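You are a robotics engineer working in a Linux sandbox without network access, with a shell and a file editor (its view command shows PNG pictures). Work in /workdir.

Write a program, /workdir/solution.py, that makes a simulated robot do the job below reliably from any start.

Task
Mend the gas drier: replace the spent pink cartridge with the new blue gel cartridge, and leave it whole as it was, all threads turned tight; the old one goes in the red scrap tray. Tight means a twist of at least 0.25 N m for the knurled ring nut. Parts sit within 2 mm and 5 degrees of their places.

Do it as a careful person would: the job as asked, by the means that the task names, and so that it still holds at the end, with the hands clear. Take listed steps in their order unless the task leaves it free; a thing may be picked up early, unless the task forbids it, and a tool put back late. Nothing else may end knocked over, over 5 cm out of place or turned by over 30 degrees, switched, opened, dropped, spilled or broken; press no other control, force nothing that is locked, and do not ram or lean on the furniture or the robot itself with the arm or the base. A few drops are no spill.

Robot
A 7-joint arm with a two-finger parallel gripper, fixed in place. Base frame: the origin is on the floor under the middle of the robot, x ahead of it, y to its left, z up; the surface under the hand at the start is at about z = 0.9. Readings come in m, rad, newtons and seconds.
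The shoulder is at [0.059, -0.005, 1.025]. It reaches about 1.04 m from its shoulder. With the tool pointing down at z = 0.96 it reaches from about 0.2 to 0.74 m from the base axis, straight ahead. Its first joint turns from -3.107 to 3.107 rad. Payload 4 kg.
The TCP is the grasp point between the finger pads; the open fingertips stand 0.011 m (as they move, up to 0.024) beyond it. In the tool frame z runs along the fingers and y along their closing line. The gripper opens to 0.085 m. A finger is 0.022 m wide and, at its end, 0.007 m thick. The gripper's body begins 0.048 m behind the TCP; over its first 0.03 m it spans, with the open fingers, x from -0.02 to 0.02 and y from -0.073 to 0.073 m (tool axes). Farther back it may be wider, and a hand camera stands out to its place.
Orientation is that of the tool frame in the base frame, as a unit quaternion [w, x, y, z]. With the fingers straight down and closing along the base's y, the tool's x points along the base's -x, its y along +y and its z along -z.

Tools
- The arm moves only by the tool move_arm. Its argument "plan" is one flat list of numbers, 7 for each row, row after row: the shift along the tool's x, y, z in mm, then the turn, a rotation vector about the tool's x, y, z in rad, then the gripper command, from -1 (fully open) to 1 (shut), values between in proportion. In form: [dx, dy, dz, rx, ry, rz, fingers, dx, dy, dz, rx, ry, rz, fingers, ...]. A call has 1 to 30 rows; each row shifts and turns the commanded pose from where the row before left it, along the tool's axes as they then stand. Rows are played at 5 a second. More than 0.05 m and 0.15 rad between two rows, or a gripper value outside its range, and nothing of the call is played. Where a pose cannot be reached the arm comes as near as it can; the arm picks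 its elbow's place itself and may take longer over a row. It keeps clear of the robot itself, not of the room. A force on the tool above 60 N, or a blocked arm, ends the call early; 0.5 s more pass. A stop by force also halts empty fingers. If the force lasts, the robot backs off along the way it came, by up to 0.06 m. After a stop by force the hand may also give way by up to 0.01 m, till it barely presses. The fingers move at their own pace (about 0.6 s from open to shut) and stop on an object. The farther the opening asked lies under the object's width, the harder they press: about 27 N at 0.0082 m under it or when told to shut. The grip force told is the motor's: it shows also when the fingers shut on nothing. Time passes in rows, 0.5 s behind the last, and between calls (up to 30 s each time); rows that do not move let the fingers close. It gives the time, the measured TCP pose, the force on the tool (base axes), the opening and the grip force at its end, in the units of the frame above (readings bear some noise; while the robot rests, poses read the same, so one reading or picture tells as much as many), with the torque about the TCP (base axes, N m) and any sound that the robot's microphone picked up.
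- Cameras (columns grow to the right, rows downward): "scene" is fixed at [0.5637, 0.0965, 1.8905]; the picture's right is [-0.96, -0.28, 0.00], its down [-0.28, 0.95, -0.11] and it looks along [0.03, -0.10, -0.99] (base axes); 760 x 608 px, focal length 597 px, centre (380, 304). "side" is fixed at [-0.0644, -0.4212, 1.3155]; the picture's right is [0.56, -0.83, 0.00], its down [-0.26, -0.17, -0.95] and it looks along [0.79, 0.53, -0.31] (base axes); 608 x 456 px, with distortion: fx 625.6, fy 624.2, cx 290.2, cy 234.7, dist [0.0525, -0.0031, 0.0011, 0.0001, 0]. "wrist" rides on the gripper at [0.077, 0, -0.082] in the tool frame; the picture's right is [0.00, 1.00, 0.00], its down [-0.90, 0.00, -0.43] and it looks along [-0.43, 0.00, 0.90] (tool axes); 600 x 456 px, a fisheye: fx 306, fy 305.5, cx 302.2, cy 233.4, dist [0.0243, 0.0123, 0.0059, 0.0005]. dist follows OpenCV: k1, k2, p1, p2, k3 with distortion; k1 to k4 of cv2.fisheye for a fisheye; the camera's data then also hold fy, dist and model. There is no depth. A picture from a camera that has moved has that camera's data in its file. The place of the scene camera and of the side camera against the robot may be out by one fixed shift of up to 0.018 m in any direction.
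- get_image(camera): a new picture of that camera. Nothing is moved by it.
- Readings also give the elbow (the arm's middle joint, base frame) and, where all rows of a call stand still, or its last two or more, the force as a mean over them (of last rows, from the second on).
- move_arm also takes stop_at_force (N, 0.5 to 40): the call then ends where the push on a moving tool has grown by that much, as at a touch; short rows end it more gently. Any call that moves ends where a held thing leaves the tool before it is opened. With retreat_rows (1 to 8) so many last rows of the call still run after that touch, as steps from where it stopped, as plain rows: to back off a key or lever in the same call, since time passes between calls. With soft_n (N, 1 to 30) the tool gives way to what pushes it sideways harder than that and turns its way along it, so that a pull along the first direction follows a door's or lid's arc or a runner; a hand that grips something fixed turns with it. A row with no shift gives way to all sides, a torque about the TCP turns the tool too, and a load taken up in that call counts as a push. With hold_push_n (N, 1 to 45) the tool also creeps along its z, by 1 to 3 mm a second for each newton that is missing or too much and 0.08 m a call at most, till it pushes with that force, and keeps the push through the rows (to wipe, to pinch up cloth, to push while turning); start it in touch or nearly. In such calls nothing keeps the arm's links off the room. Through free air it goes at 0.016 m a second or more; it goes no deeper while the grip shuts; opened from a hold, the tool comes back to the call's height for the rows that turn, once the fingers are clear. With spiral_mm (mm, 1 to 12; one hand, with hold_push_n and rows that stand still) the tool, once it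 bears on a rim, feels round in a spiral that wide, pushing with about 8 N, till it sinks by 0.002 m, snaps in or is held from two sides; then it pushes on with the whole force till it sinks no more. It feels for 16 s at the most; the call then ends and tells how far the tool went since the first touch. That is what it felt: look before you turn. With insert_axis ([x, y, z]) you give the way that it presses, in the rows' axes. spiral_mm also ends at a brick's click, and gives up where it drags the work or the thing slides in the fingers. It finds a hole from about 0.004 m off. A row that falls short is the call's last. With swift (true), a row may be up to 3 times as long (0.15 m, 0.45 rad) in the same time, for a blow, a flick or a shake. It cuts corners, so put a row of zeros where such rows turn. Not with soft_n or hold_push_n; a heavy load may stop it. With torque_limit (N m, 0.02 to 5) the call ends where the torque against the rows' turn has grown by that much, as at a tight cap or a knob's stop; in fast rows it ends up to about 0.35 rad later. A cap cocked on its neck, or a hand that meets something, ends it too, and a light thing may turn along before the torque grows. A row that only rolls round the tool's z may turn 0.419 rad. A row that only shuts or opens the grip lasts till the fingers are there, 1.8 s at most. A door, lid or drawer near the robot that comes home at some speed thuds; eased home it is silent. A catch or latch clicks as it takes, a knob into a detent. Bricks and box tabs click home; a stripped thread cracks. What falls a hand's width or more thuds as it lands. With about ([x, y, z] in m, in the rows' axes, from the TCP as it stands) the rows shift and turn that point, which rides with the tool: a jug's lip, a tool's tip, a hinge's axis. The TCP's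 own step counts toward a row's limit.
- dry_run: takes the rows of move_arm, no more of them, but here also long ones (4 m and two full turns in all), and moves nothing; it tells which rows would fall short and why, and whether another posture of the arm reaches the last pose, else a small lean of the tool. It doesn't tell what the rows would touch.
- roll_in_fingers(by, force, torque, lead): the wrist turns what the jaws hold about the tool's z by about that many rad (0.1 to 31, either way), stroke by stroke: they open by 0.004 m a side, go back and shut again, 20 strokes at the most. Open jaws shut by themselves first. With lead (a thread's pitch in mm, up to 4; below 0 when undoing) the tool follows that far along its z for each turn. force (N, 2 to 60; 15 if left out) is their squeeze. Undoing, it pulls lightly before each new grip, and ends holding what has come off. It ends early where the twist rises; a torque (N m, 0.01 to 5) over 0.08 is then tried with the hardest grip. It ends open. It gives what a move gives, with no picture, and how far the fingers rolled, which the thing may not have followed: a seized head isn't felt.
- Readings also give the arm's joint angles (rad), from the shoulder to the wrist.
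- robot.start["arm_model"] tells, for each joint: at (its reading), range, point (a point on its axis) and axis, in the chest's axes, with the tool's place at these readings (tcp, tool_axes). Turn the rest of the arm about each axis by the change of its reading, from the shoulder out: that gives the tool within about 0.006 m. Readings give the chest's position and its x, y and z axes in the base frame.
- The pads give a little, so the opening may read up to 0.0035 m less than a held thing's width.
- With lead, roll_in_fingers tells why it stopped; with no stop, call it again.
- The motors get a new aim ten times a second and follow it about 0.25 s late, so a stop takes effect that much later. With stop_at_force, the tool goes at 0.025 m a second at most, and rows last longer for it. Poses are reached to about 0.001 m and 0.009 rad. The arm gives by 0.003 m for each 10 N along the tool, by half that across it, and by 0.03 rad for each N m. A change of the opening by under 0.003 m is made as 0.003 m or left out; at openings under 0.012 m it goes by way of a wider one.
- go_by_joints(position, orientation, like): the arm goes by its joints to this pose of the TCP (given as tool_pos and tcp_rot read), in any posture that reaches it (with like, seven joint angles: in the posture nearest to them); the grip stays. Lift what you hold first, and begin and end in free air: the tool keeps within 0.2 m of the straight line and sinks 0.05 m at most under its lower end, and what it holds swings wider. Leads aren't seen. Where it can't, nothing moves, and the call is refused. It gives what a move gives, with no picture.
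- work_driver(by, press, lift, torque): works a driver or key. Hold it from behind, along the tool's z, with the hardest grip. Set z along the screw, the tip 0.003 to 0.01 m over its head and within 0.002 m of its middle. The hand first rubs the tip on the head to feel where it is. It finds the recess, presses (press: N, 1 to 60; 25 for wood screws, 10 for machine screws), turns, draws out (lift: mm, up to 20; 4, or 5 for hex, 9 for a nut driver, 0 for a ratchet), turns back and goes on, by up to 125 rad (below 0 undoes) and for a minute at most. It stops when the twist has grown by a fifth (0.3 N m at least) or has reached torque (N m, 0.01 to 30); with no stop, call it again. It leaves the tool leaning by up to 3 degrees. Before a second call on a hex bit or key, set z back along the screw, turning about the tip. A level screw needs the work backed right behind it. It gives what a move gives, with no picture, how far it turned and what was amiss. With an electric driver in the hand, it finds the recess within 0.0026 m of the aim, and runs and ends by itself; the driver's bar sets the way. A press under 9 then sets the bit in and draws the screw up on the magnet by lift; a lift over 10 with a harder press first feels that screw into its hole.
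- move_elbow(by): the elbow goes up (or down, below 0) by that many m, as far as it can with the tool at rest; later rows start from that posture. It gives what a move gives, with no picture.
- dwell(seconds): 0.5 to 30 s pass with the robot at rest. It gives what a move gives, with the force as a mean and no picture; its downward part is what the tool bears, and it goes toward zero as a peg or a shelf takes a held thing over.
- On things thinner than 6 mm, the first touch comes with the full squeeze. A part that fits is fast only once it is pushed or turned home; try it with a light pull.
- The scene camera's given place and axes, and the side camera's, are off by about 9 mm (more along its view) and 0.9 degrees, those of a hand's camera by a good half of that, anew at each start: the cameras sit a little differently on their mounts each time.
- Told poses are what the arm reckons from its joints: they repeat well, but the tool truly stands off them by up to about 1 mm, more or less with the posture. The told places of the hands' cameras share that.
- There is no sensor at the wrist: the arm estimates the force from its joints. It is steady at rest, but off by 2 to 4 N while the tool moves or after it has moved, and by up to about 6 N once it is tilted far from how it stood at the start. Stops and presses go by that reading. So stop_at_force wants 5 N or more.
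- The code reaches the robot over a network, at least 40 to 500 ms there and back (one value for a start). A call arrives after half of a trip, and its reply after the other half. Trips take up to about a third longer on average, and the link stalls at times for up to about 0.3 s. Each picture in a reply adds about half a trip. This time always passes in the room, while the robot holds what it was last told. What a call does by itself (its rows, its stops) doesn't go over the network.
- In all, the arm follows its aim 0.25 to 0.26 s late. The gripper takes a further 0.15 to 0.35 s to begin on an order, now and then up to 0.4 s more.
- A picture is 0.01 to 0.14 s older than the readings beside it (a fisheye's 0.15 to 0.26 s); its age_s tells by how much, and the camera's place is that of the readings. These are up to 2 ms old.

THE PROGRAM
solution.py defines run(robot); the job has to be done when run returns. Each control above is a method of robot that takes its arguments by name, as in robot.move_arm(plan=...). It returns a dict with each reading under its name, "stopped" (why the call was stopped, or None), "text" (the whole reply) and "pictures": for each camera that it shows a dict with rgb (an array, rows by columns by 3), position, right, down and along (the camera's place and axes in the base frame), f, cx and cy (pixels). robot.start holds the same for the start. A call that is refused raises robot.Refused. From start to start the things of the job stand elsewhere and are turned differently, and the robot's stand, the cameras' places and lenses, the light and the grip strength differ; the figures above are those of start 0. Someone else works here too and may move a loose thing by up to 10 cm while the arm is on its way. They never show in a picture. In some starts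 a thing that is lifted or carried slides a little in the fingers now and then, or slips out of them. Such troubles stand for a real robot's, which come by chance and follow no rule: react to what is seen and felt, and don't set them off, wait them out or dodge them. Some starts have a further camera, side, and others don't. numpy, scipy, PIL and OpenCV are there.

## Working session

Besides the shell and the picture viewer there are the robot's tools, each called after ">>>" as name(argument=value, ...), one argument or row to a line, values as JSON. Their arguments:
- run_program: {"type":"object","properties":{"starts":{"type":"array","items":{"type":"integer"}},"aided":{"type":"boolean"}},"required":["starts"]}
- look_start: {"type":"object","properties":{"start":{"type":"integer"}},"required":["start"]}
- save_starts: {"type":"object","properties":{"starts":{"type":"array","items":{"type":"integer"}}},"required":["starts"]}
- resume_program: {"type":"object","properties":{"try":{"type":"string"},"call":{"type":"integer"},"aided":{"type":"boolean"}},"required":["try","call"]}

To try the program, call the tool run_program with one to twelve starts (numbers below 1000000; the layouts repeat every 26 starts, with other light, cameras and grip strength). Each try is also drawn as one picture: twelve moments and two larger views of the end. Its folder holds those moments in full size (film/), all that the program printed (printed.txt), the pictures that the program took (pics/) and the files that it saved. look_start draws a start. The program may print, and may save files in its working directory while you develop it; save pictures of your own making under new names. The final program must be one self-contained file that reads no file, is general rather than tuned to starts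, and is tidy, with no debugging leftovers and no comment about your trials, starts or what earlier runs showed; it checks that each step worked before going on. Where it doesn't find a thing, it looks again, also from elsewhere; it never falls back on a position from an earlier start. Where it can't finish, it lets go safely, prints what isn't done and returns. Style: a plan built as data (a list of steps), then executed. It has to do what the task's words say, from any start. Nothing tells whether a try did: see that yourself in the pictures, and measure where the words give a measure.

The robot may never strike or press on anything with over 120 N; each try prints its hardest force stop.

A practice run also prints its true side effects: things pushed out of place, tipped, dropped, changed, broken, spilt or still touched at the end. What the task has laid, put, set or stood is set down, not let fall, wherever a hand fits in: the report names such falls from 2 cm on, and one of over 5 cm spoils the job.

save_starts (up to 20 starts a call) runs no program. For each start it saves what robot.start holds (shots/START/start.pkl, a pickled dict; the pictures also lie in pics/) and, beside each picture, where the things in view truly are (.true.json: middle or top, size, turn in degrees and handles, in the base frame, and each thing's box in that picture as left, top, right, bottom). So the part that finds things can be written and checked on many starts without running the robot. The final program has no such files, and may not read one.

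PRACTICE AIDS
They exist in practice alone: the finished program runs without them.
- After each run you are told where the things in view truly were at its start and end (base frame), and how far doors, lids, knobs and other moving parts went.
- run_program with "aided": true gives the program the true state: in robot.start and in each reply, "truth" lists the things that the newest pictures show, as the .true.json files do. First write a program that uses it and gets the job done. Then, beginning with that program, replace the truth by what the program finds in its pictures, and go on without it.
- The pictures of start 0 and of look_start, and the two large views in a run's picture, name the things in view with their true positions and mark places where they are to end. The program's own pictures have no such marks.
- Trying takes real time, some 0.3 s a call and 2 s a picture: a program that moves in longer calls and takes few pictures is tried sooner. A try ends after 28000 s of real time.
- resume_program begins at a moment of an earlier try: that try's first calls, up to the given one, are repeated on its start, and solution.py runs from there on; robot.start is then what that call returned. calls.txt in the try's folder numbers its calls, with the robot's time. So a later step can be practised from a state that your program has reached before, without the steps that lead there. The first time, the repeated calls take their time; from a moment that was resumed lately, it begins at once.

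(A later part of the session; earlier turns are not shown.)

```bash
    """The correction of the camera's mount that makes all sightings of each mark agree, and the misfit."""
    marks = list(dict.fromkeys(mark for _, mark, _ in sightings))

    def misfit(q):
        errors = [q[:3] / 0.008, q[3:6] / 0.01]
        for view, mark, seen in sightings:
            eye, axes = camera_pose(view.picture, q[:6])
            ray = axes @ view.axes.T @ (seen.centre - view.eye)
            scale = (seen.centre[2] - eye[2]) / ray[2]
            place = q[6:].reshape(-1, 2)[marks.index(mark)]
            errors += [((eye + scale * ray)[:2] - place) / 0.0004, [(scale * seen.radius - mark.radius) / 0.00015]]
        return np.concatenate(errors)

    places = [next(seen.centre[:2] for _, m, seen in sightings if m == mark) for mark in marks]
    fit = least_squares(misfit, np.concatenate([np.zeros(6), *places]), x_scale=0.001)
    return fit.x[:6], np.sqrt(np.mean(fit.fun[6:] ** 2))


# ---------------------------------------------------------------------------------------- moving

class Arm:
    """Moves the middle of the finger pads; the tool's attitude is a heading and a lean."""
    SHOULDER = np.array([0.06, 0.0, 1.025])
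    UPPER, FORE, HAND = 0.421, 0.314, 0.315     # shoulder to elbow to wrist to the pads
    PADS = 0.005                                # the middle of the pads lies this far beyond the TCP
    OPEN = 0.085

    def __init__(self, robot):
        self.robot, self.reply, self.fingers = robot, robot.start, -1.0
        self.heading = self.bearing(self.reply["tool_pos"]) + self.reply["joint angles"][6]
        self.adopt()

    def bearing(self, place):
        return np.arctan2(place[1] - self.SHOULDER[1], place[0] - self.SHOULDER[0])

    def measured(self):
        axes = Rotation.from_quat(np.roll(self.reply["tcp_rot"], -1)).as_matrix()
        return self.reply["tool_pos"] + self.PADS * axes[:, 2], axes

    def adopt(self, share=1.0):
        """Rows are relative, so draw the reckoned pose towards the measured one."""
        pos, axes = self.measured()
        if share < 1:
            pos = self.pos + share * (pos - self.pos)
            turn = Rotation.from_matrix(axes @ self.axes.T).as_rotvec()
            axes = Rotation.from_rotvec(share * turn).as_matrix() @ self.axes
        else:
            self.heading += (np.arctan2(axes[0, 1], -axes[1, 1]) - self.heading + np.pi) % (2 * np.pi) - np.pi
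            self.lean = np.arctan2(axes[2, 0], -axes[2, 2])
        self.pos, self.axes = pos, axes

    def ease(self, pos, heading, lean):
        """How far the joints stay from their limits at a pose; below zero it is out of reach."""
        axes, a, b = attitude(heading, lean), self.UPPER, self.FORE
        wrist = pos - self.HAND * axes[:, 2] - self.SHOULDER
        span = np.linalg.norm(wrist)
        if not a - b < span < a + b:
            return -1 - abs(span - a)
        elbow = np.arccos((span ** 2 - a * a - b * b) / (2 * a * b))
        rise = np.arcsin(wrist[2] / span) - np.arccos((span ** 2 + b * b - a * a) / (2 * span * b))
        forearm = np.cos(rise) * way(np.arctan2(wrist[1], wrist[0])) + np.sin(rise) * UP
        bend, hinge = np.arccos(forearm @ axes[:, 2]), np.cross(forearm, axes[:, 2])
        roll = np.arctan2(hinge @ axes[:, 0], -hinge @ axes[:, 1])
        return min(2.53 - elbow, elbow - 0.3, 2.04 - bend, bend - 0.25, 3.05 - abs(roll))

    def stance(self, place, heights, lean, short=0.0):
        """The easiest heading for working at a place, also from short of it, and its ease."""
        def ease(heading):
            return min(0.35, *(self.ease(at(place, z) - back * way(heading), heading, lean)
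                               for z in heights for back in (0, short)))
        heading = max(self.bearing(place) - rad(np.arange(0, 75, 5)), key=ease)
        return heading, ease(heading)

    def play(self, pos, heading, lean, step, turn, **limits):
        """Go straight to a pose, starting and ending gently. Returns why it stopped short, or None."""
        swing = np.array([heading - self.heading, lean - self.lean])
        count = int(np.ceil(max(np.linalg.norm(pos - self.pos) / step, np.linalg.norm(swing) / turn, 0.5)))
        shares = np.cumsum([0.5, *[1] * (count - 1), 0.4, 0.1, 0]) / count
        tcp, axes, rows = self.pos - self.PADS * self.axes[:, 2], self.axes, []
        for share in shares:
            next_axes = attitude(*([self.heading, self.lean] + share * swing))
            next_tcp = self.pos + share * (pos - self.pos) - self.PADS * next_axes[:, 2]
            rows.append([*(1000 * (next_tcp - tcp) @ axes),
                         *Rotation.from_matrix(axes.T @ next_axes).as_rotvec(), self.fingers])
            tcp, axes = next_tcp, next_axes
        self.pos, self.axes, self.heading, self.lean = pos, axes, heading, lean
        for first in range(0, len(rows), 30):
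            self.reply = self.robot.move_arm(plan=np.ravel(rows[first:first + 30]).tolist(), **limits)
            if self.reply["stopped"]:
                self.adopt()
                return self.reply["stopped"]
        return None

    def go(self, pos, heading=None, lean=None, step=0.035, **limits):
        """Move through free air."""
        heading, lean = self.heading if heading is None else heading, self.lean if lean is None else lean
        for _ in range(2):
            if stopped := self.play(pos, heading, lean, step, 0.13, **limits):
                raise Setback(f"the arm was stopped ({stopped})")
            if np.linalg.norm(self.measured()[0] - pos) < 0.002:
                return self.adopt(0.5)
            self.adopt()
        if np.linalg.norm(self.pos - pos) > 0.005:
            raise Setback("the arm fell short of its aim")

    def lower(self, z, step=0.002):
        """Go down to z or until something is touched, and tell whether it was."""
        return bool(self.play(at(self.pos, z), self.heading, self.lean, step, 0.13, stop_at_force=TOUCH))

    def rise(self, z):
        if self.pos[2] < z - 0.002:
            self.go(at(self.pos, z))

    def jaws(self, width):
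        self.fingers = 1 - 2 * min(width, self.OPEN) / self.OPEN
        self.reply = self.robot.move_arm(plan=[0.0] * 6 + [self.fingers])

    def holds(self, width):
        return self.fingers > 0.9 and abs(self.reply["opening"] - width) < 0.004


# --------------------------------------------------------------------------------------- the job

class Job:
    def __init__(self, robot):
        self.robot, self.arm = robot, Arm(robot)
        self.mount = np.zeros(6)            # correction of the wrist camera's told pose
        self.drier = self.tray = None       # where they were seen last
        self.stack = [OLD, CAP, BELL]       # what is in the drier, from below
        self.places = {}                    # where the other parts stand
        self.cells = self.free = None       # map of bare table round the drier
        self.held = self.hold = None        # the part in the hand, and its foot in the tool's axes
        self.held_radius = None             # true radius of its mark, as this camera sees it
        self.undone = 0.0                   # how far the nut has been turned back

    # Looking

    def look(self):
        return View(self.robot.get_image(camera="wrist")["pictures"]["wrist"], self.mount)

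    def scan(self, name, finder, near):
        """Look from high up, from one place after another, until finder has something."""
        arm = self.arm
        arm.rise(TRAVEL)
        bearing = arm.bearing(near)
        for aside, reach in [(0, 0.45), (-25, 0.5), (25, 0.5), (0, 0.55), (-50, 0.45), (50, 0.45), (0, 0.36),
                             (-80, 0.45), (80, 0.45)]:
            angle = np.clip(bearing + rad(aside), -2.4, 2.4)
            place = at(arm.SHOULDER + reach * way(angle), TABLE + 0.345)
            arm.go(place, arm.stance(place, [place[2]], arm.lean if self.held else LEAN)[0],
                   None if self.held else LEAN)
            if (found := finder(self.look())) is not None:
                return found
        raise Unfinished(f"the {name} was not found")

    def crown(self):
        """The mark that shows the drier's axis from above, and its height."""
        shown = [part for part in self.stack if part is not BELL]
        return (shown[-1].mark, shown[-1].seat + shown[-1].mark_height) if shown else (SEAL, SOCKET_HEIGHT)

    def seek_drier(self):
        near = self.arm.pos if self.drier is None else self.drier
        self.drier = self.scan("drier", lambda view: view.find_drier(*self.crown()), near)

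    def see_drier(self, view, search=0.03):
        mark, height = self.crown()
        if found := view.circle(mark, at(self.drier, TABLE + height), search):
            self.drier = found.centre
        return bool(found)

    def seek(self, part):
        """Find a part that is not where it was thought to be."""
        def finder(view):
            if part in self.stack and (axis := view.find_drier(*self.crown())) is not None:
                return "drier", axis
            place = view.find_standing(part)
            return None if place is None else ("table", place)

        where, place = self.scan(part.name, finder, self.drier)
        if where == "drier":
            self.drier = place
        else:
            self.stack = [other for other in self.stack if other is not part]
            self.places[part] = place

    def see(self, part, search):
        """Measure a part from where the hand is, and tell whether it was seen."""
        if part in self.stack:
            return self.see_drier(self.look(), search)
        if found := self.look().circle(part.mark, self.places[part], search):
            self.places[part] = found.centre
        return bool(found)

    def foot(self, part):
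        if part in self.stack:
            return at(self.drier, TABLE + part.seat)
        return self.places[part] - part.mark_height * UP

    def survey(self):
        """Find the drier, calibrate the camera on its cap and gauge, and map the table round it."""
        arm = self.arm
        arm.jaws(arm.OPEN)
        arm.rise(TABLE + 0.345)
        for attempt in range(3):
            self.seek_drier()
            views, sightings = [], []
            for aside, lean, height in [(60, 25, 0.2), (0, 25, 0.25), (-70, 25, 0.18), (-50, 52, 0.18)]:
                arm.go(at(self.drier, TABLE + height + 0.01 * attempt), arm.bearing(self.drier) + rad(aside), rad(lean))
                views.append(self.look())
                if disc := views[-1].circle(DISC, self.drier, 0.035, (0.85, 1.18)):
                    sightings.append((views[-1], DISC, disc))
                    dial = views[-1].circle(DIAL, at(disc.centre, TABLE + DIAL_HEIGHT), 0.11, (0.9, 1.12))
                    if dial and abs(apart(dial.centre, disc.centre) - DIAL_SPAN) < 0.015:
                        sightings.append((views[-1], DIAL, dial))
            if sum(mark is DISC for _, mark, _ in sightings) == len(views):
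                mount, misfit = calibrate(sightings)
                if misfit < 2:
                    self.mount = mount
                    return self.map_table(views)
        raise Unfinished("the camera could not be calibrated")

    def map_table(self, views):
        """Find the new cartridge and the tray, and note where the table is bare."""
        self.cells = grid(at(self.drier, TABLE), 0.35, View.CELL)
        views = [View(view.picture, self.mount) for view in views]

        def noting(finder):
            return lambda view: views.append(view) or finder(view)

        self.places[NEW] = self.scan(NEW.name, noting(lambda view: view.find_standing(NEW)), self.drier)
        self.tray = views[-1].find_tray()
        if self.tray is None:
            self.tray = self.scan("scrap tray", noting(View.find_tray), self.drier)
        self.free = np.any([view.bare(self.cells) for view in views], axis=0)

    def parking_spot(self):
        """A place on bare table, near the drier, with room for the hand between the tall things."""
        room = clearance(self.free, View.CELL)
        reach, drier_reach = apart(self.cells, Arm.SHOULDER), apart(self.drier, Arm.SHOULDER)
        gap = np.min([apart(self.cells, place) for place in [self.drier, *self.places.values()]], axis=0)
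        cost = (apart(self.cells, self.drier) + np.maximum(reach - drier_reach, 0) + 2 * np.maximum(0.42 - reach, 0)
                - 3 * np.minimum(room, 0.06) - 2 * np.minimum(gap, 0.15))
        usable = (room > 0.04) & (gap > 0.125) & (reach > 0.36) & (reach < min(drier_reach + 0.12, 0.68))
        if not usable.any():
            raise Unfinished("there is no room on the table")
        return self.cells[usable][cost[usable].argmin()]

    # Holding

    def held_foot(self):
        pos, axes = self.arm.measured()
        return pos + axes @ self.hold

    def height_for(self, foot_z):
        """Height of the pads that puts the held part's foot at foot_z."""
        return foot_z - (self.arm.axes @ self.hold)[2]

    def carry_height(self):
        tallest = max(part.seat + part.height for part in self.stack) if self.stack else 0
        return self.height_for(TABLE + max(tallest, BELL.height) + 0.022 + self.held.sag)

    def check_hold(self, view):
        """Measure how the part sits in the fingers now; a poor hold is a setback."""
        part = self.held
        if not self.arm.holds(part.width):
            raise Setback("it slipped out of the fingers")
        pos, axes = self.arm.measured()
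        lift = (part.mark_height - part.sag) * UP
        foot = self.held_foot()
        if seen := view.circle(part.mark, foot + lift, 0.015, (0.62 if part.mark is DOT else 0.8, 1.08)):
            now = view.eye + (seen.centre - view.eye) * self.held_radius / seen.radius - lift
            if apart(now, foot) > 0.004:
                raise Setback("it has turned in the fingers")
            self.hold = (now - pos) @ axes
            if pos[2] - now[2] > part.grip + part.slide:
                raise Setback("it has slid in the fingers")

    def pick(self, part, lean):
        arm = self.arm
        arm.rise(TRAVEL)
        arm.jaws(arm.OPEN)
        for attempt in range(TRIES):
            foot = self.foot(part)
            heading = arm.stance(foot, [foot[2] + part.grip, foot[2] + part.grip + 0.13], lean)[0] - 0.15 * attempt
            arm.go(at(foot, TRAVEL), heading, lean)
            if self.see(part, 0.035):
                arm.go(self.foot(part) + (part.height + 0.035) * UP)
                if self.see(part, 0.006):
                    break
                arm.rise(TRAVEL)
            else:
                self.seek(part)
        else:
            raise Unfinished(f"the {part.name} was not seen from close by")
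        foot = self.foot(part)
        arm.go(at(foot, arm.pos[2]), step=0.01)
        arm.jaws(part.width + 0.03)
        if arm.lower(foot[2] + part.grip, step=0.005):
            raise Setback("the fingers met something on the way down")
        arm.jaws(0)
        if not arm.holds(part.width):
            raise Setback("the fingers missed it")
        self.held_radius = part.mark.radius
        if part is not BELL and (seen := self.look().circle(part.mark, foot + part.mark_height * UP, 0.006)):
            foot, self.held_radius = at(seen.centre, foot[2]), seen.radius
        pos, axes = arm.measured()
        self.held, self.hold = part, (foot - pos) @ axes

    def lift(self):
        """Lift the held part, at first gently and without forcing it, and check the hold."""
        arm, part = self.arm, self.held
        if arm.play(arm.pos + 0.016 * UP, arm.heading, arm.lean, 0.002, 0.13, stop_at_force=9):
            raise Setback("it did not come away")
        below = [other for other in self.stack if other is not part]
        tallest = max([BELL.height] + [other.seat + other.height for other in below])
        arm.go(at(arm.pos, max(self.height_for(TABLE + tallest + 0.022 + part.sag), TRAVEL)), step=0.02)
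        self.check_hold(self.look())
        self.stack = below
        self.places.pop(part, None)

    def approach(self, place, foot_z, short):
        """Carry the part to just short of a place, so that the camera sees both."""
        arm = self.arm
        z = max(self.carry_height(), TRAVEL)
        arm.rise(z)
        heading = arm.stance(place, [self.height_for(foot_z), z], arm.lean, short)[0]
        arm.go(at(place, z) - short * way(heading), heading)
        view = self.look()
        self.check_hold(view)
        return view

    def centre_over(self, place, foot_z):
        """Bring the held part's foot over a place and down to foot_z."""
        arm = self.arm
        arm.go(at(place - arm.axes @ self.hold, arm.pos[2]), step=0.02)
        if self.height_for(foot_z) < arm.pos[2]:
            arm.go(at(arm.pos, self.height_for(foot_z)), step=0.02)
        for _ in range(2):
            error = at(place - self.held_foot(), 0)
            if np.linalg.norm(error) > 0.0003:
                arm.play(arm.pos + error, arm.heading, arm.lean, 0.002, 0.13)

    def set_down(self, foot_z):
        """Lower the held part until it bears, and tell whether that was at foot_z."""
        part = self.held
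        touched = self.arm.lower(self.height_for(foot_z - part.leeway - 0.002))
        if not self.arm.holds(part.width):
            raise Setback("it slipped out of the fingers")
        return touched and abs(self.held_foot()[2] - foot_z) < part.leeway

    def release(self):
        arm = self.arm
        arm.jaws(max(arm.reply["opening"], 0.042) + 0.02)
        self.held = None
        arm.adopt()
        arm.rise(TRAVEL)

    def stand_at(self, place, foot_z):
        part = self.held
        self.centre_over(place, foot_z + part.sag + 0.015)
        if not self.set_down(foot_z):
            raise Setback("it found nothing level to stand on")
        self.places[part] = at(place, foot_z + part.mark_height)

    def into_table(self):
        for _ in range(TRIES):
            spot = self.parking_spot()
            view = self.approach(spot, TABLE, 0.1)
            near = apart(self.cells, spot) < 0.035
            if view.bare(self.cells)[near].mean() > 0.97:
                return self.stand_at(spot, TABLE)
            self.free &= ~near
        raise Unfinished("there is no room on the table")

    def into_tray(self):
        for _ in range(TRIES):
            found = self.approach(self.tray, TABLE, 0.1).find_tray()
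            if found is not None and apart(found, self.tray) < 0.03:
                return self.stand_at(found, TABLE + TRAY_FLOOR)
            self.tray = self.scan("scrap tray", View.find_tray, self.tray) if found is None else found
        raise Unfinished("the scrap tray was not seen from close by")

    def into_drier(self):
        part, seat = self.held, TABLE + self.held.seat
        rim = TABLE + self.crown()[1] + part.sag
        for aside in [(0, 0), (0, 0), (1, 0), (-1, 0), (0, 1), (0, -1)]:
            if not self.see_drier(self.approach(self.drier, seat, 0.07)):
                self.seek_drier()
                continue
            self.centre_over(self.drier + 0.0015 * at(aside, 0), rim + part.leeway + 0.003)
            if self.set_down(seat):
                return self.stack.append(part)
        raise Setback("it did not go home")

    def let_go(self):
        """After a setback: stand down whatever is held, open the hand and lift it clear."""
        arm, part = self.arm, self.held
        if part and arm.holds(part.width):
            if part in self.stack or part in self.places:
                self.set_down(self.foot(part)[2])
            else:
                spot = self.parking_spot()
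                arm.rise(self.carry_height())
                arm.go(at(spot, arm.pos[2]), arm.stance(spot, [TABLE + part.grip, arm.pos[2]], arm.lean)[0])
                arm.lower(TABLE + part.grip - 0.002, step=0.003)
                self.places[part] = at(spot, TABLE + part.mark_height)
        elif part and part not in self.stack:
            self.places.setdefault(part, at(arm.pos, TABLE + part.mark_height))
        self.release()

    def transfer(self, part, put):
        """Take a part from where it is, put it in its new place and see that it stands there."""
        goal = {Job.into_table: self.parking_spot, Job.into_tray: lambda: self.tray,
                Job.into_drier: lambda: self.drier}[put]
        for _ in range(TRIES):
            heights = [TABLE + part.grip, TRAVEL + (0.05 if part is BELL else 0)]
            lean = max(rad([25, 30, 35, 40]), key=lambda lean: min(
                0.25, *(self.arm.stance(place, heights, lean)[1] for place in (self.foot(part), goal()))))
            try:
                self.pick(part, lean)
                self.lift()
                put(self)
                self.release()
                if self.see(part, 0.008):
                    return
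                raise Setback("it is not seen where it was put")
            except Setback as setback:
                print(f"{part.name}: {setback}")
                self.let_go()
                if part is BELL and part in self.stack and put is Job.into_table and "come away" in str(setback):
                    self.undo_nut(1.0)
        raise Unfinished(f"the {part.name} could not be moved")

    # The ring nut

    def reach_nut(self, turning):
        """Bring the open fingers down round the nut. Returns the headings that a stroke runs between."""
        arm = self.arm
        arm.rise(TRAVEL)
        arm.jaws(arm.OPEN)
        for attempt in range(TRIES):
            def ease(heading):
                return min(0.3, *(arm.ease(at(self.drier, z), heading - turn, NUT_LEAN)
                                  for z in (TABLE + NUT_GRIP, TRAVEL) for turn in (0, STROKE)))
            high = max(arm.bearing(self.drier) - rad(np.arange(20, 45, 5)), key=ease)
            arm.go(at(self.drier, TRAVEL + 0.005 * attempt), high - STROKE / 2, NUT_LEAN)
            if self.see_drier(self.look()):
                break
            self.seek_drier()
        else:
            raise Unfinished("the drier was not seen from close by")
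        arm.go(at(self.drier, TRAVEL), step=0.01)
        if arm.lower(self.nut_point()[2], step=0.005):
            raise Setback("the hand met something on the way to the nut")
        return (high - STROKE, high)[::turning]

    def nut_point(self):
        return at(self.drier, TABLE + NUT_GRIP + PITCH * np.clip(self.undone / (2 * np.pi), 0, THREAD_TURNS))

    def stroke(self, start, end, turn=0.13, **limits):
        """Grip the nut, turn it along its thread and let go. Returns why the turn stopped short, or None."""
        arm = self.arm
        arm.go(self.nut_point(), start, NUT_LEAN)
        arm.jaws(0)
        if not arm.holds(NUT_WIDTH):
            raise Setback("the fingers missed the nut")
        self.undone += end - start
        stopped = arm.play(self.nut_point(), end, NUT_LEAN, 0.01, turn, **limits)
        self.undone += arm.heading - end
        arm.jaws(NUT_WIDTH + 0.016)
        arm.adopt()
        return stopped

    def undo_nut(self, turns=THREAD_TURNS + 0.3):
        goal = self.undone + 2 * np.pi * turns
        for _ in range(TRIES):
            try:
                start, end = self.reach_nut(1)
                while self.undone < goal:
                    if stopped := self.stroke(start, end):
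                        raise Setback(f"the arm was stopped ({stopped})")
                return self.release()
            except Setback as setback:
                print(f"ring nut: {setback}")
                self.release()
        raise Unfinished("the ring nut could not be undone")

    def tighten_nut(self):
        self.undone = 2 * np.pi * THREAD_TURNS
        for _ in range(TRIES):
            try:
                start, end = self.reach_nut(-1)
                stops = 0
                while stops < 2:
                    if self.undone < -3 * np.pi:
                        raise Unfinished("the ring nut does not get tight")
                    before = self.undone
                    stopped = self.stroke(start, end, 0.13 if self.undone > 1.5 else 0.05, torque_limit=TIGHT)
                    stops = (stops + 1 if before - self.undone < rad(20) else 1) if stopped else 0
                if self.undone > np.pi:
                    raise Unfinished("the ring nut binds before it is home")
                return self.release()
            except Setback as setback:
                print(f"ring nut: {setback}")
                self.release()
        raise Unfinished("the ring nut could not be tightened")

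    def withdraw(self):
        """See that the drier is closed, and take the hand away."""
        arm = self.arm
        if not self.see_drier(self.look()):
            self.seek_drier()
        arm.rise(TABLE + 0.25)


PLAN = [
    ("look over the table", Job.survey),
    ("undo the ring nut", Job.undo_nut),
    ("take off the bell and the nut", Job.transfer, BELL, Job.into_table),
    ("take off the dust cap", Job.transfer, CAP, Job.into_table),
    ("put the spent cartridge in the scrap tray", Job.transfer, OLD, Job.into_tray),
    ("put the new cartridge in the drier", Job.transfer, NEW, Job.into_drier),
    ("put the dust cap back", Job.transfer, CAP, Job.into_drier),
    ("put the bell and the nut back", Job.transfer, BELL, Job.into_drier),
    ("turn the ring nut tight", Job.tighten_nut),
    ("take the hand away", Job.withdraw),
]


def run(robot):
    job = Job(robot)
    for number, (words, step, *arguments) in enumerate(PLAN):
        try:
            step(job, *arguments)
        except (Unfinished, Setback, robot.Refused) as reason:
            print(f"Stopped: {reason}. Not done: " + "; ".join(step[0] for step in PLAN[number:]))
            try:
                job.let_go()
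            except (Unfinished, Setback, robot.Refused) as reason:
                print(f"The hand is not clear: {reason}")
            return
        print(f"Done: {words}")
E
cat > harness.py <<'E'
import sys; sys.path.insert(0,'/workdir')
import numpy as np, pickle, traceback, time
import job
np.set_printoptions(precision=4,suppress=True,linewidth=200)
SHORT={'gas drier base':'base','blue gel cartridge':'blue','dust cap':'cap','guard bell':'bell','knurled ring nut':'nut','spent pink cartridge':'pink'}
class Spy:
    def __init__(s,robot,hook=None):
        s.r=robot; s.start=robot.start; s.Refused=robot.Refused; s.f=open('log.txt','w'); s.n=0; s.T={}; s.hook=hook; s.pics=[]; s.job=None
        s.truth(robot.start)
    def log(s,*a): print(*a,file=s.f,flush=True)
    def truth(s,r):
        out=[]
        for t in r.get('truth',[]) or []:
            k=SHORT.get(t['name'],t['name']); v=(tuple(t.get('centre',t.get('top'))),t.get('yaw'),t.get('tilt',0))
            if s.T.get(k)!=v: out.append(f"{k}{list(v[0])}y{v[1]}t{v[2]}"); s.T[k]=v
        return ' '.join(out)
    def who(s):
        return '>'.join([f.name for f in traceback.extract_stack() if f.filename.endswith('job.py')][1:])
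    def __getattr__(s,name):
        def call(**kw):
            r=getattr(s.r,name)(**kw); s.n+=1
            if name=='get_image':
                s.log(s.n,'PIC',s.who(),s.truth(r))
            else:
                extra=[x for x in r['text'].split('\n') if 'reach' in x or 'sound' in x or 'heard' in x]
                s.log(s.n,f"t={r['t']}",s.who(),len(kw.get('plan',[]))//7,r['tool_pos'],'F',r['wrist_force'],'Tz',r['wrist_torque'][2],'o',r['opening'],r['grip_force'],r['stopped'] or '',*extra,'|',s.truth(r))
            if s.hook: s.hook(s,name,kw,r)
            return r
        return call
def wrap(spy,cls,name,fmt):
    f=getattr(cls,name)
    def g(self,*a,**k):
        out=f(self,*a,**k); spy.log('   ',name,fmt(self,a,out)); return out
    setattr(cls,name,g)
def instrument(spy):
    names={v:k for k,v in vars(job).items() if isinstance(v,job.Mark)}
    wrap(spy,job.View,'circle',lambda s,a,o:f"{names[a[0]]} guess {a[1]} -> "+(f"{o.centre} r={o.radius*1e3:.2f}" if o else 'None'))
    for n in('find_tray','find_standing','find_drier'): wrap(spy,job.View,n,lambda s,a,o:o)
    wrap(spy,job.Job,'parking_spot',lambda s,a,o:o)
    for n in('check_hold','pick','centre_over','set_down'): wrap(spy,job.Job,n,lambda s,a,o:f"{o} foot {s.held_foot()} rel {(s.arm.axes@s.hold*1e3).round(1)} lean {np.degrees(s.arm.lean):.0f} rel heading {np.degrees(s.arm.heading-s.arm.bearing(s.arm.pos)):.0f}")
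    wrap(spy,job.Job,'stroke',lambda s,a,o:f"undone {np.degrees(s.undone):.0f}")
    c=job.calibrate
    def cal(x):
        o=c(x); spy.log('    CAL',len(x),o[0].tolist(),o[1]); return o
    job.calibrate=cal
    init=job.Job.__init__
    def init2(self,robot): init(self,robot); spy.job=self
    job.Job.__init__=init2
    def pr(*a):
        spy.log('PRINT',*a)
        if not a[0].startswith('Done') or 'away' in a[0]: print(*a)
        j=spy.job; pickle.dump({k:v for k,v in vars(j).items() if k not in('robot','arm')},open(f'state_{spy.n}.pkl','wb')) if a[0].startswith('Done') else None
    job.print=pr
def run(robot,hook=None):
    spy=Spy(robot,hook); instrument(spy); t=time.process_time()
    job.run(spy); spy.log('END cpu',time.process_time()-t,spy.T)
E
cat > solution.py <<'E'
import sys; sys.path.insert(0,'/workdir')
from harness import run
E
cat > t8.py <<'E'
import job,time,numpy as np
from job import *
from data import *
np.set_printoptions(precision=4,suppress=True,linewidth=170)
for s in STARTS:
    L=LOG[s]; c=C(L[3],'knurled ring nut'); b=C(L[7],'blue gel cartridge')
    t=time.time(); d=View(L[0]['pic'],np.zeros(6)).find_drier(DISC,0.129); t1=time.time()-t
    S=[]
    for l in L[2:6]:
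        v=View(l['pic'],np.zeros(6)); disc=v.circle(DISC,d,0.035,(0.85,1.18)); S.append((v,DISC,disc))
        dial=v.circle(DIAL,at(disc.centre,0.946),0.11,(0.9,1.12))
        if dial and abs(apart(dial.centre,disc.centre)-DIAL_SPAN)<0.015: S.append((v,DIAL,dial))
    m,mis=calibrate(S); v=View(L[0]['pic'],m); t=time.time()
    fb=v.find_standing(NEW); t2=time.time()-t; ft=v.find_tray()
    e=[View(l['pic'],m).circle(DOT,at(b,0.985),0.035) for l in L[7:10]]
    h=[View(l['pic'],m).circle(DOT,l['tool'][0]+[0,0,0.016],0.015,(0.62,1.08)) for l in L if l['tag']=='held']
    print(s,len(S),'mis %.2f'%mis,'nut %.1f'%(1e3*apart(View(L[5]['pic'],m).circle(DISC,d,0.03).centre,c)),'blue',fb is not None and round(apart(fb,b)*1e3,1),'tray',ft is not None and round(apart(ft,C(L[0],'scrap'))*1e3),
      [x and (round(float(apart(x.centre,b))*1e3,1),round(float(x.radius)*1e3,2)) for x in e],[x and round(float(x.radius)*1e3,2) for x in h],'others',[v.find_standing(p) for p in (CAP,BELL,OLD)],'t %.1f %.1f'%(t1,t2))
E
python3 t8.py
```

```text
1 8 mis 0.50 nut 1.1 blue 1.3 tray 7 [(0.4, 5.89), (0.3, 5.96), (0.5, 5.97)] [6.06, 6.01, 6.01, 6.02, 6.01, 6.09] others [None, None, None] t 0.2 0.1
2 8 mis 0.45 nut 0.6 blue 0.5 tray 4 [(0.7, 5.9), (0.5, 5.93), (0.6, 5.94)] [6.0, 6.02, 6.0, 5.98, 6.01, 5.98] others [None, None, None] t 0.1 0.1
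3 7 mis 0.38 nut 0.5 blue 1.3 tray 4 [(0.8, 5.77), (0.6, 5.87), (0.5, 5.9)] [5.94, 5.96, 5.96, 5.96, 5.98, 5.97] others [None, None, None] t 0.1 0.1
4 7 mis 0.57 nut 0.1 blue 2.3 tray 7 [(0.3, 5.9), (0.3, 5.98), (0.5, 6.01)] [6.07, 6.06, 6.1, 6.13, 6.1, 6.14] others [None, array([ 0.3038, -0.021 ,  0.924 ]), None] t 0.1 0.1
5 7 mis 0.50 nut 0.5 blue 2.0 tray 2 [(0.7, 5.8), (0.9, 5.84), (1.1, 5.91)] [5.92, 5.95, 5.97, 5.97, 5.97, 5.99] others [None, None, array([0.7167, 0.16  , 0.985 ])] t 0.1 0.1
7 8 mis 0.42 nut 0.8 blue 0.9 tray 5 [(0.4, 5.86), (0.3, 5.93), (0.5, 5.93)] [5.97, 5.97, 5.93, 5.94, 5.94, 5.96] others [None, None, None] t 0.1 0.1
15 8 mis 0.47 nut 0.3 blue 0.3 tray 5 [(0.7, 5.96), (0.5, 5.95), (0.6, 5.99)] [5.6, 5.57, 5.59, 6.01, 6.04, 6.11] others [None, None, None] t 0.1 0.1
16 7 mis 0.47 nut 0.3 blue False tray 35 [(0.8, 5.85), (0.8, 5.94), (0.8, 5.99)] [6.04, None, 6.05, None, None, 6.03] others [None, None, None] t 0.1 0.1
18 8 mis 0.45 nut 1.0 blue 1.5 tray 6 [(0.1, 5.89), (0.2, 5.98), (0.2, 5.99)] [6.07, 6.06, 6.03, 6.06, 6.03, 6.05] others [None, None, None] t 0.1 0.1
19 8 mis 0.44 nut 0.4 blue 2.2 tray 4 [(0.7, 5.75), (0.7, 5.83), (1.0, 5.89)] [5.99, 5.99, 6.03, 5.97, 5.98, 5.97] others [None, None, None] t 0.1 0.1
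21 7 mis 0.43 nut 0.9 blue False tray 19 [(1.9, 5.71), (2.0, 5.85), (2.1, 5.85)] [4.37, None, None] others [None, None, None] t 0.1 0.1
24 7 mis 0.51 nut 0.4 blue 1.3 tray 27 [(0.7, 5.82), (0.5, 5.88), (0.7, 5.92)] [5.96, 5.93, 5.98, 5.97, 5.95, 5.98] others [None, None, None] t 0.1 0.1
```

>>> run_program(
  starts=[1,5,21],
  aided=true,
)

```text
start 1: the program ran to its end; ended at 793 s after 340 calls; force stops 0; side effects: none; picture: runs/012_start1/film.png
truly, at the start (base frame, m): gas drier base middle [0.483, -0.426, 0.926], turned -162.0 degrees; blue gel cartridge middle [0.318, -0.636, 0.942], turned 105.0 degrees; dust cap middle [0.464, -0.433, 1.02], turned -162.0 degrees; guard bell middle [0.464, -0.433, 0.993], turned -162.0 degrees; knurled ring nut middle [0.464, -0.433, 0.948], turned -162.0 degrees; spent pink cartridge middle [0.464, -0.433, 0.978], turned -162.0 degrees; scrap top [0.703, -0.195, 0.904], turned -132.0 degrees
truly, at the end (base frame, m): gas drier base middle [0.483, -0.423, 0.926], turned -164.0 degrees; blue gel cartridge middle [0.464, -0.428, 0.978], turned 124.0 degrees; dust cap middle [0.464, -0.428, 1.02], turned -149.0 degrees; guard bell middle [0.464, -0.429, 0.993], turned -171.0 degrees; knurled ring nut middle [0.464, -0.428, 0.948], turned -78.0 degrees; spent pink cartridge middle [0.704, -0.194, 0.946], turned -147.0 degrees; scrap top [0.703, -0.195, 0.904], turned -132.0 degrees; leaflet middle [0.685, -0.593, 1.033], turned -136.0 degrees; red scrap tray middle [0.703, -0.195, 0.917], turned -132.0 degrees
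Done: take the hand away

start 5: the program ran to its end; ended at 26 s after 15 calls; force stops 0; side effects: none; picture: runs/012_start5/film.png
truly, at the start (base frame, m): gas drier base middle [0.461, 0.063, 0.926], turned -61.0 degrees; blue gel cartridge middle [0.642, -0.111, 0.942], turned 39.0 degrees; dust cap middle [0.471, 0.046, 1.02], turned -61.0 degrees; guard bell middle [0.471, 0.046, 0.993], turned -61.0 degrees; knurled ring nut middle [0.471, 0.046, 0.948], turned -61.0 degrees; spent pink cartridge middle [0.471, 0.046, 0.978], turned -61.0 degrees; scrap top [0.683, 0.239, 0.904], turned -84.0 degrees
truly, at the end (base frame, m): gas drier base middle [0.461, 0.063, 0.926], turned -61.0 degrees; blue gel cartridge middle [0.642, -0.111, 0.942], turned 39.0 degrees; dust cap middle [0.471, 0.046, 1.02], turned -61.0 degrees; guard bell middle [0.471, 0.046, 0.993], turned -61.0 degrees; knurled ring nut middle [0.471, 0.046, 0.948], turned -61.0 degrees; spent pink cartridge middle [0.471, 0.046, 0.978], turned -61.0 degrees; scrap top [0.683, 0.239, 0.904], turned -84.0 degrees; red scrap tray middle [0.683, 0.239, 0.917], turned -84.0 degrees; leaflet middle [0.866, 0.087, 1.033], turned -90.0 degrees
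Stopped: the arm fell short of its aim. Not done: look over the table; undo the ring nut; take off the bell and the nut; take off the dust cap; put the spent cartridge in the scrap tray; put the new cartridge in the drier; put the dust cap back; put the bell and the nut back; turn the ring nut tight; take the hand away

start 21: the program ran to its end; ended at 550 s after 292 calls; force stops 0; side effects: none; picture: runs/012_start21/film.png
truly, at the start (base frame, m): gas drier base middle [0.639, -0.078, 0.926], turned -146.0 degrees; blue gel cartridge middle [0.721, -0.366, 0.942], turned -27.0 degrees; dust cap middle [0.623, -0.089, 1.02], turned -146.0 degrees; guard bell middle [0.623, -0.089, 0.993], turned -146.0 degrees; knurled ring nut middle [0.623, -0.089, 0.948], turned -146.0 degrees; spent pink cartridge middle [0.623, -0.089, 0.978], turned -146.0 degrees; scrap top [0.557, 0.159, 0.904], turned -58.0 degrees; red scrap tray middle [0.557, 0.159, 0.917], turned -58.0 degrees
truly, at the end (base frame, m): gas drier base middle [0.64, -0.078, 0.926], turned -146.0 degrees; blue gel cartridge middle [0.623, -0.089, 0.978], turned -8.0 degrees; dust cap middle [0.435, -0.157, 0.909], turned 71.0 degrees; guard bell middle [0.492, 0.002, 0.945], turned -176.0 degrees; knurled ring nut middle [0.492, 0.002, 0.912], turned -57.0 degrees; spent pink cartridge middle [0.556, 0.159, 0.946], turned -145.0 degrees; scrap top [0.557, 0.159, 0.904], turned -58.0 degrees
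bell with nut: it is not seen where it was put
bell with nut: it found nothing level to stand on
dust cap: the arm was stopped (stopped in row 4: the held thing left the tool; the commanded pose is now the measured one)
dust cap: the arm fell short of its aim
dust cap: the arm fell short of its aim
dust cap: the arm fell short of its aim
dust cap: the arm fell short of its aim
Stopped: the dust cap could not be moved. Not done: put the dust cap back; put the bell and the nut back; turn the ring nut tight; take the hand away
```

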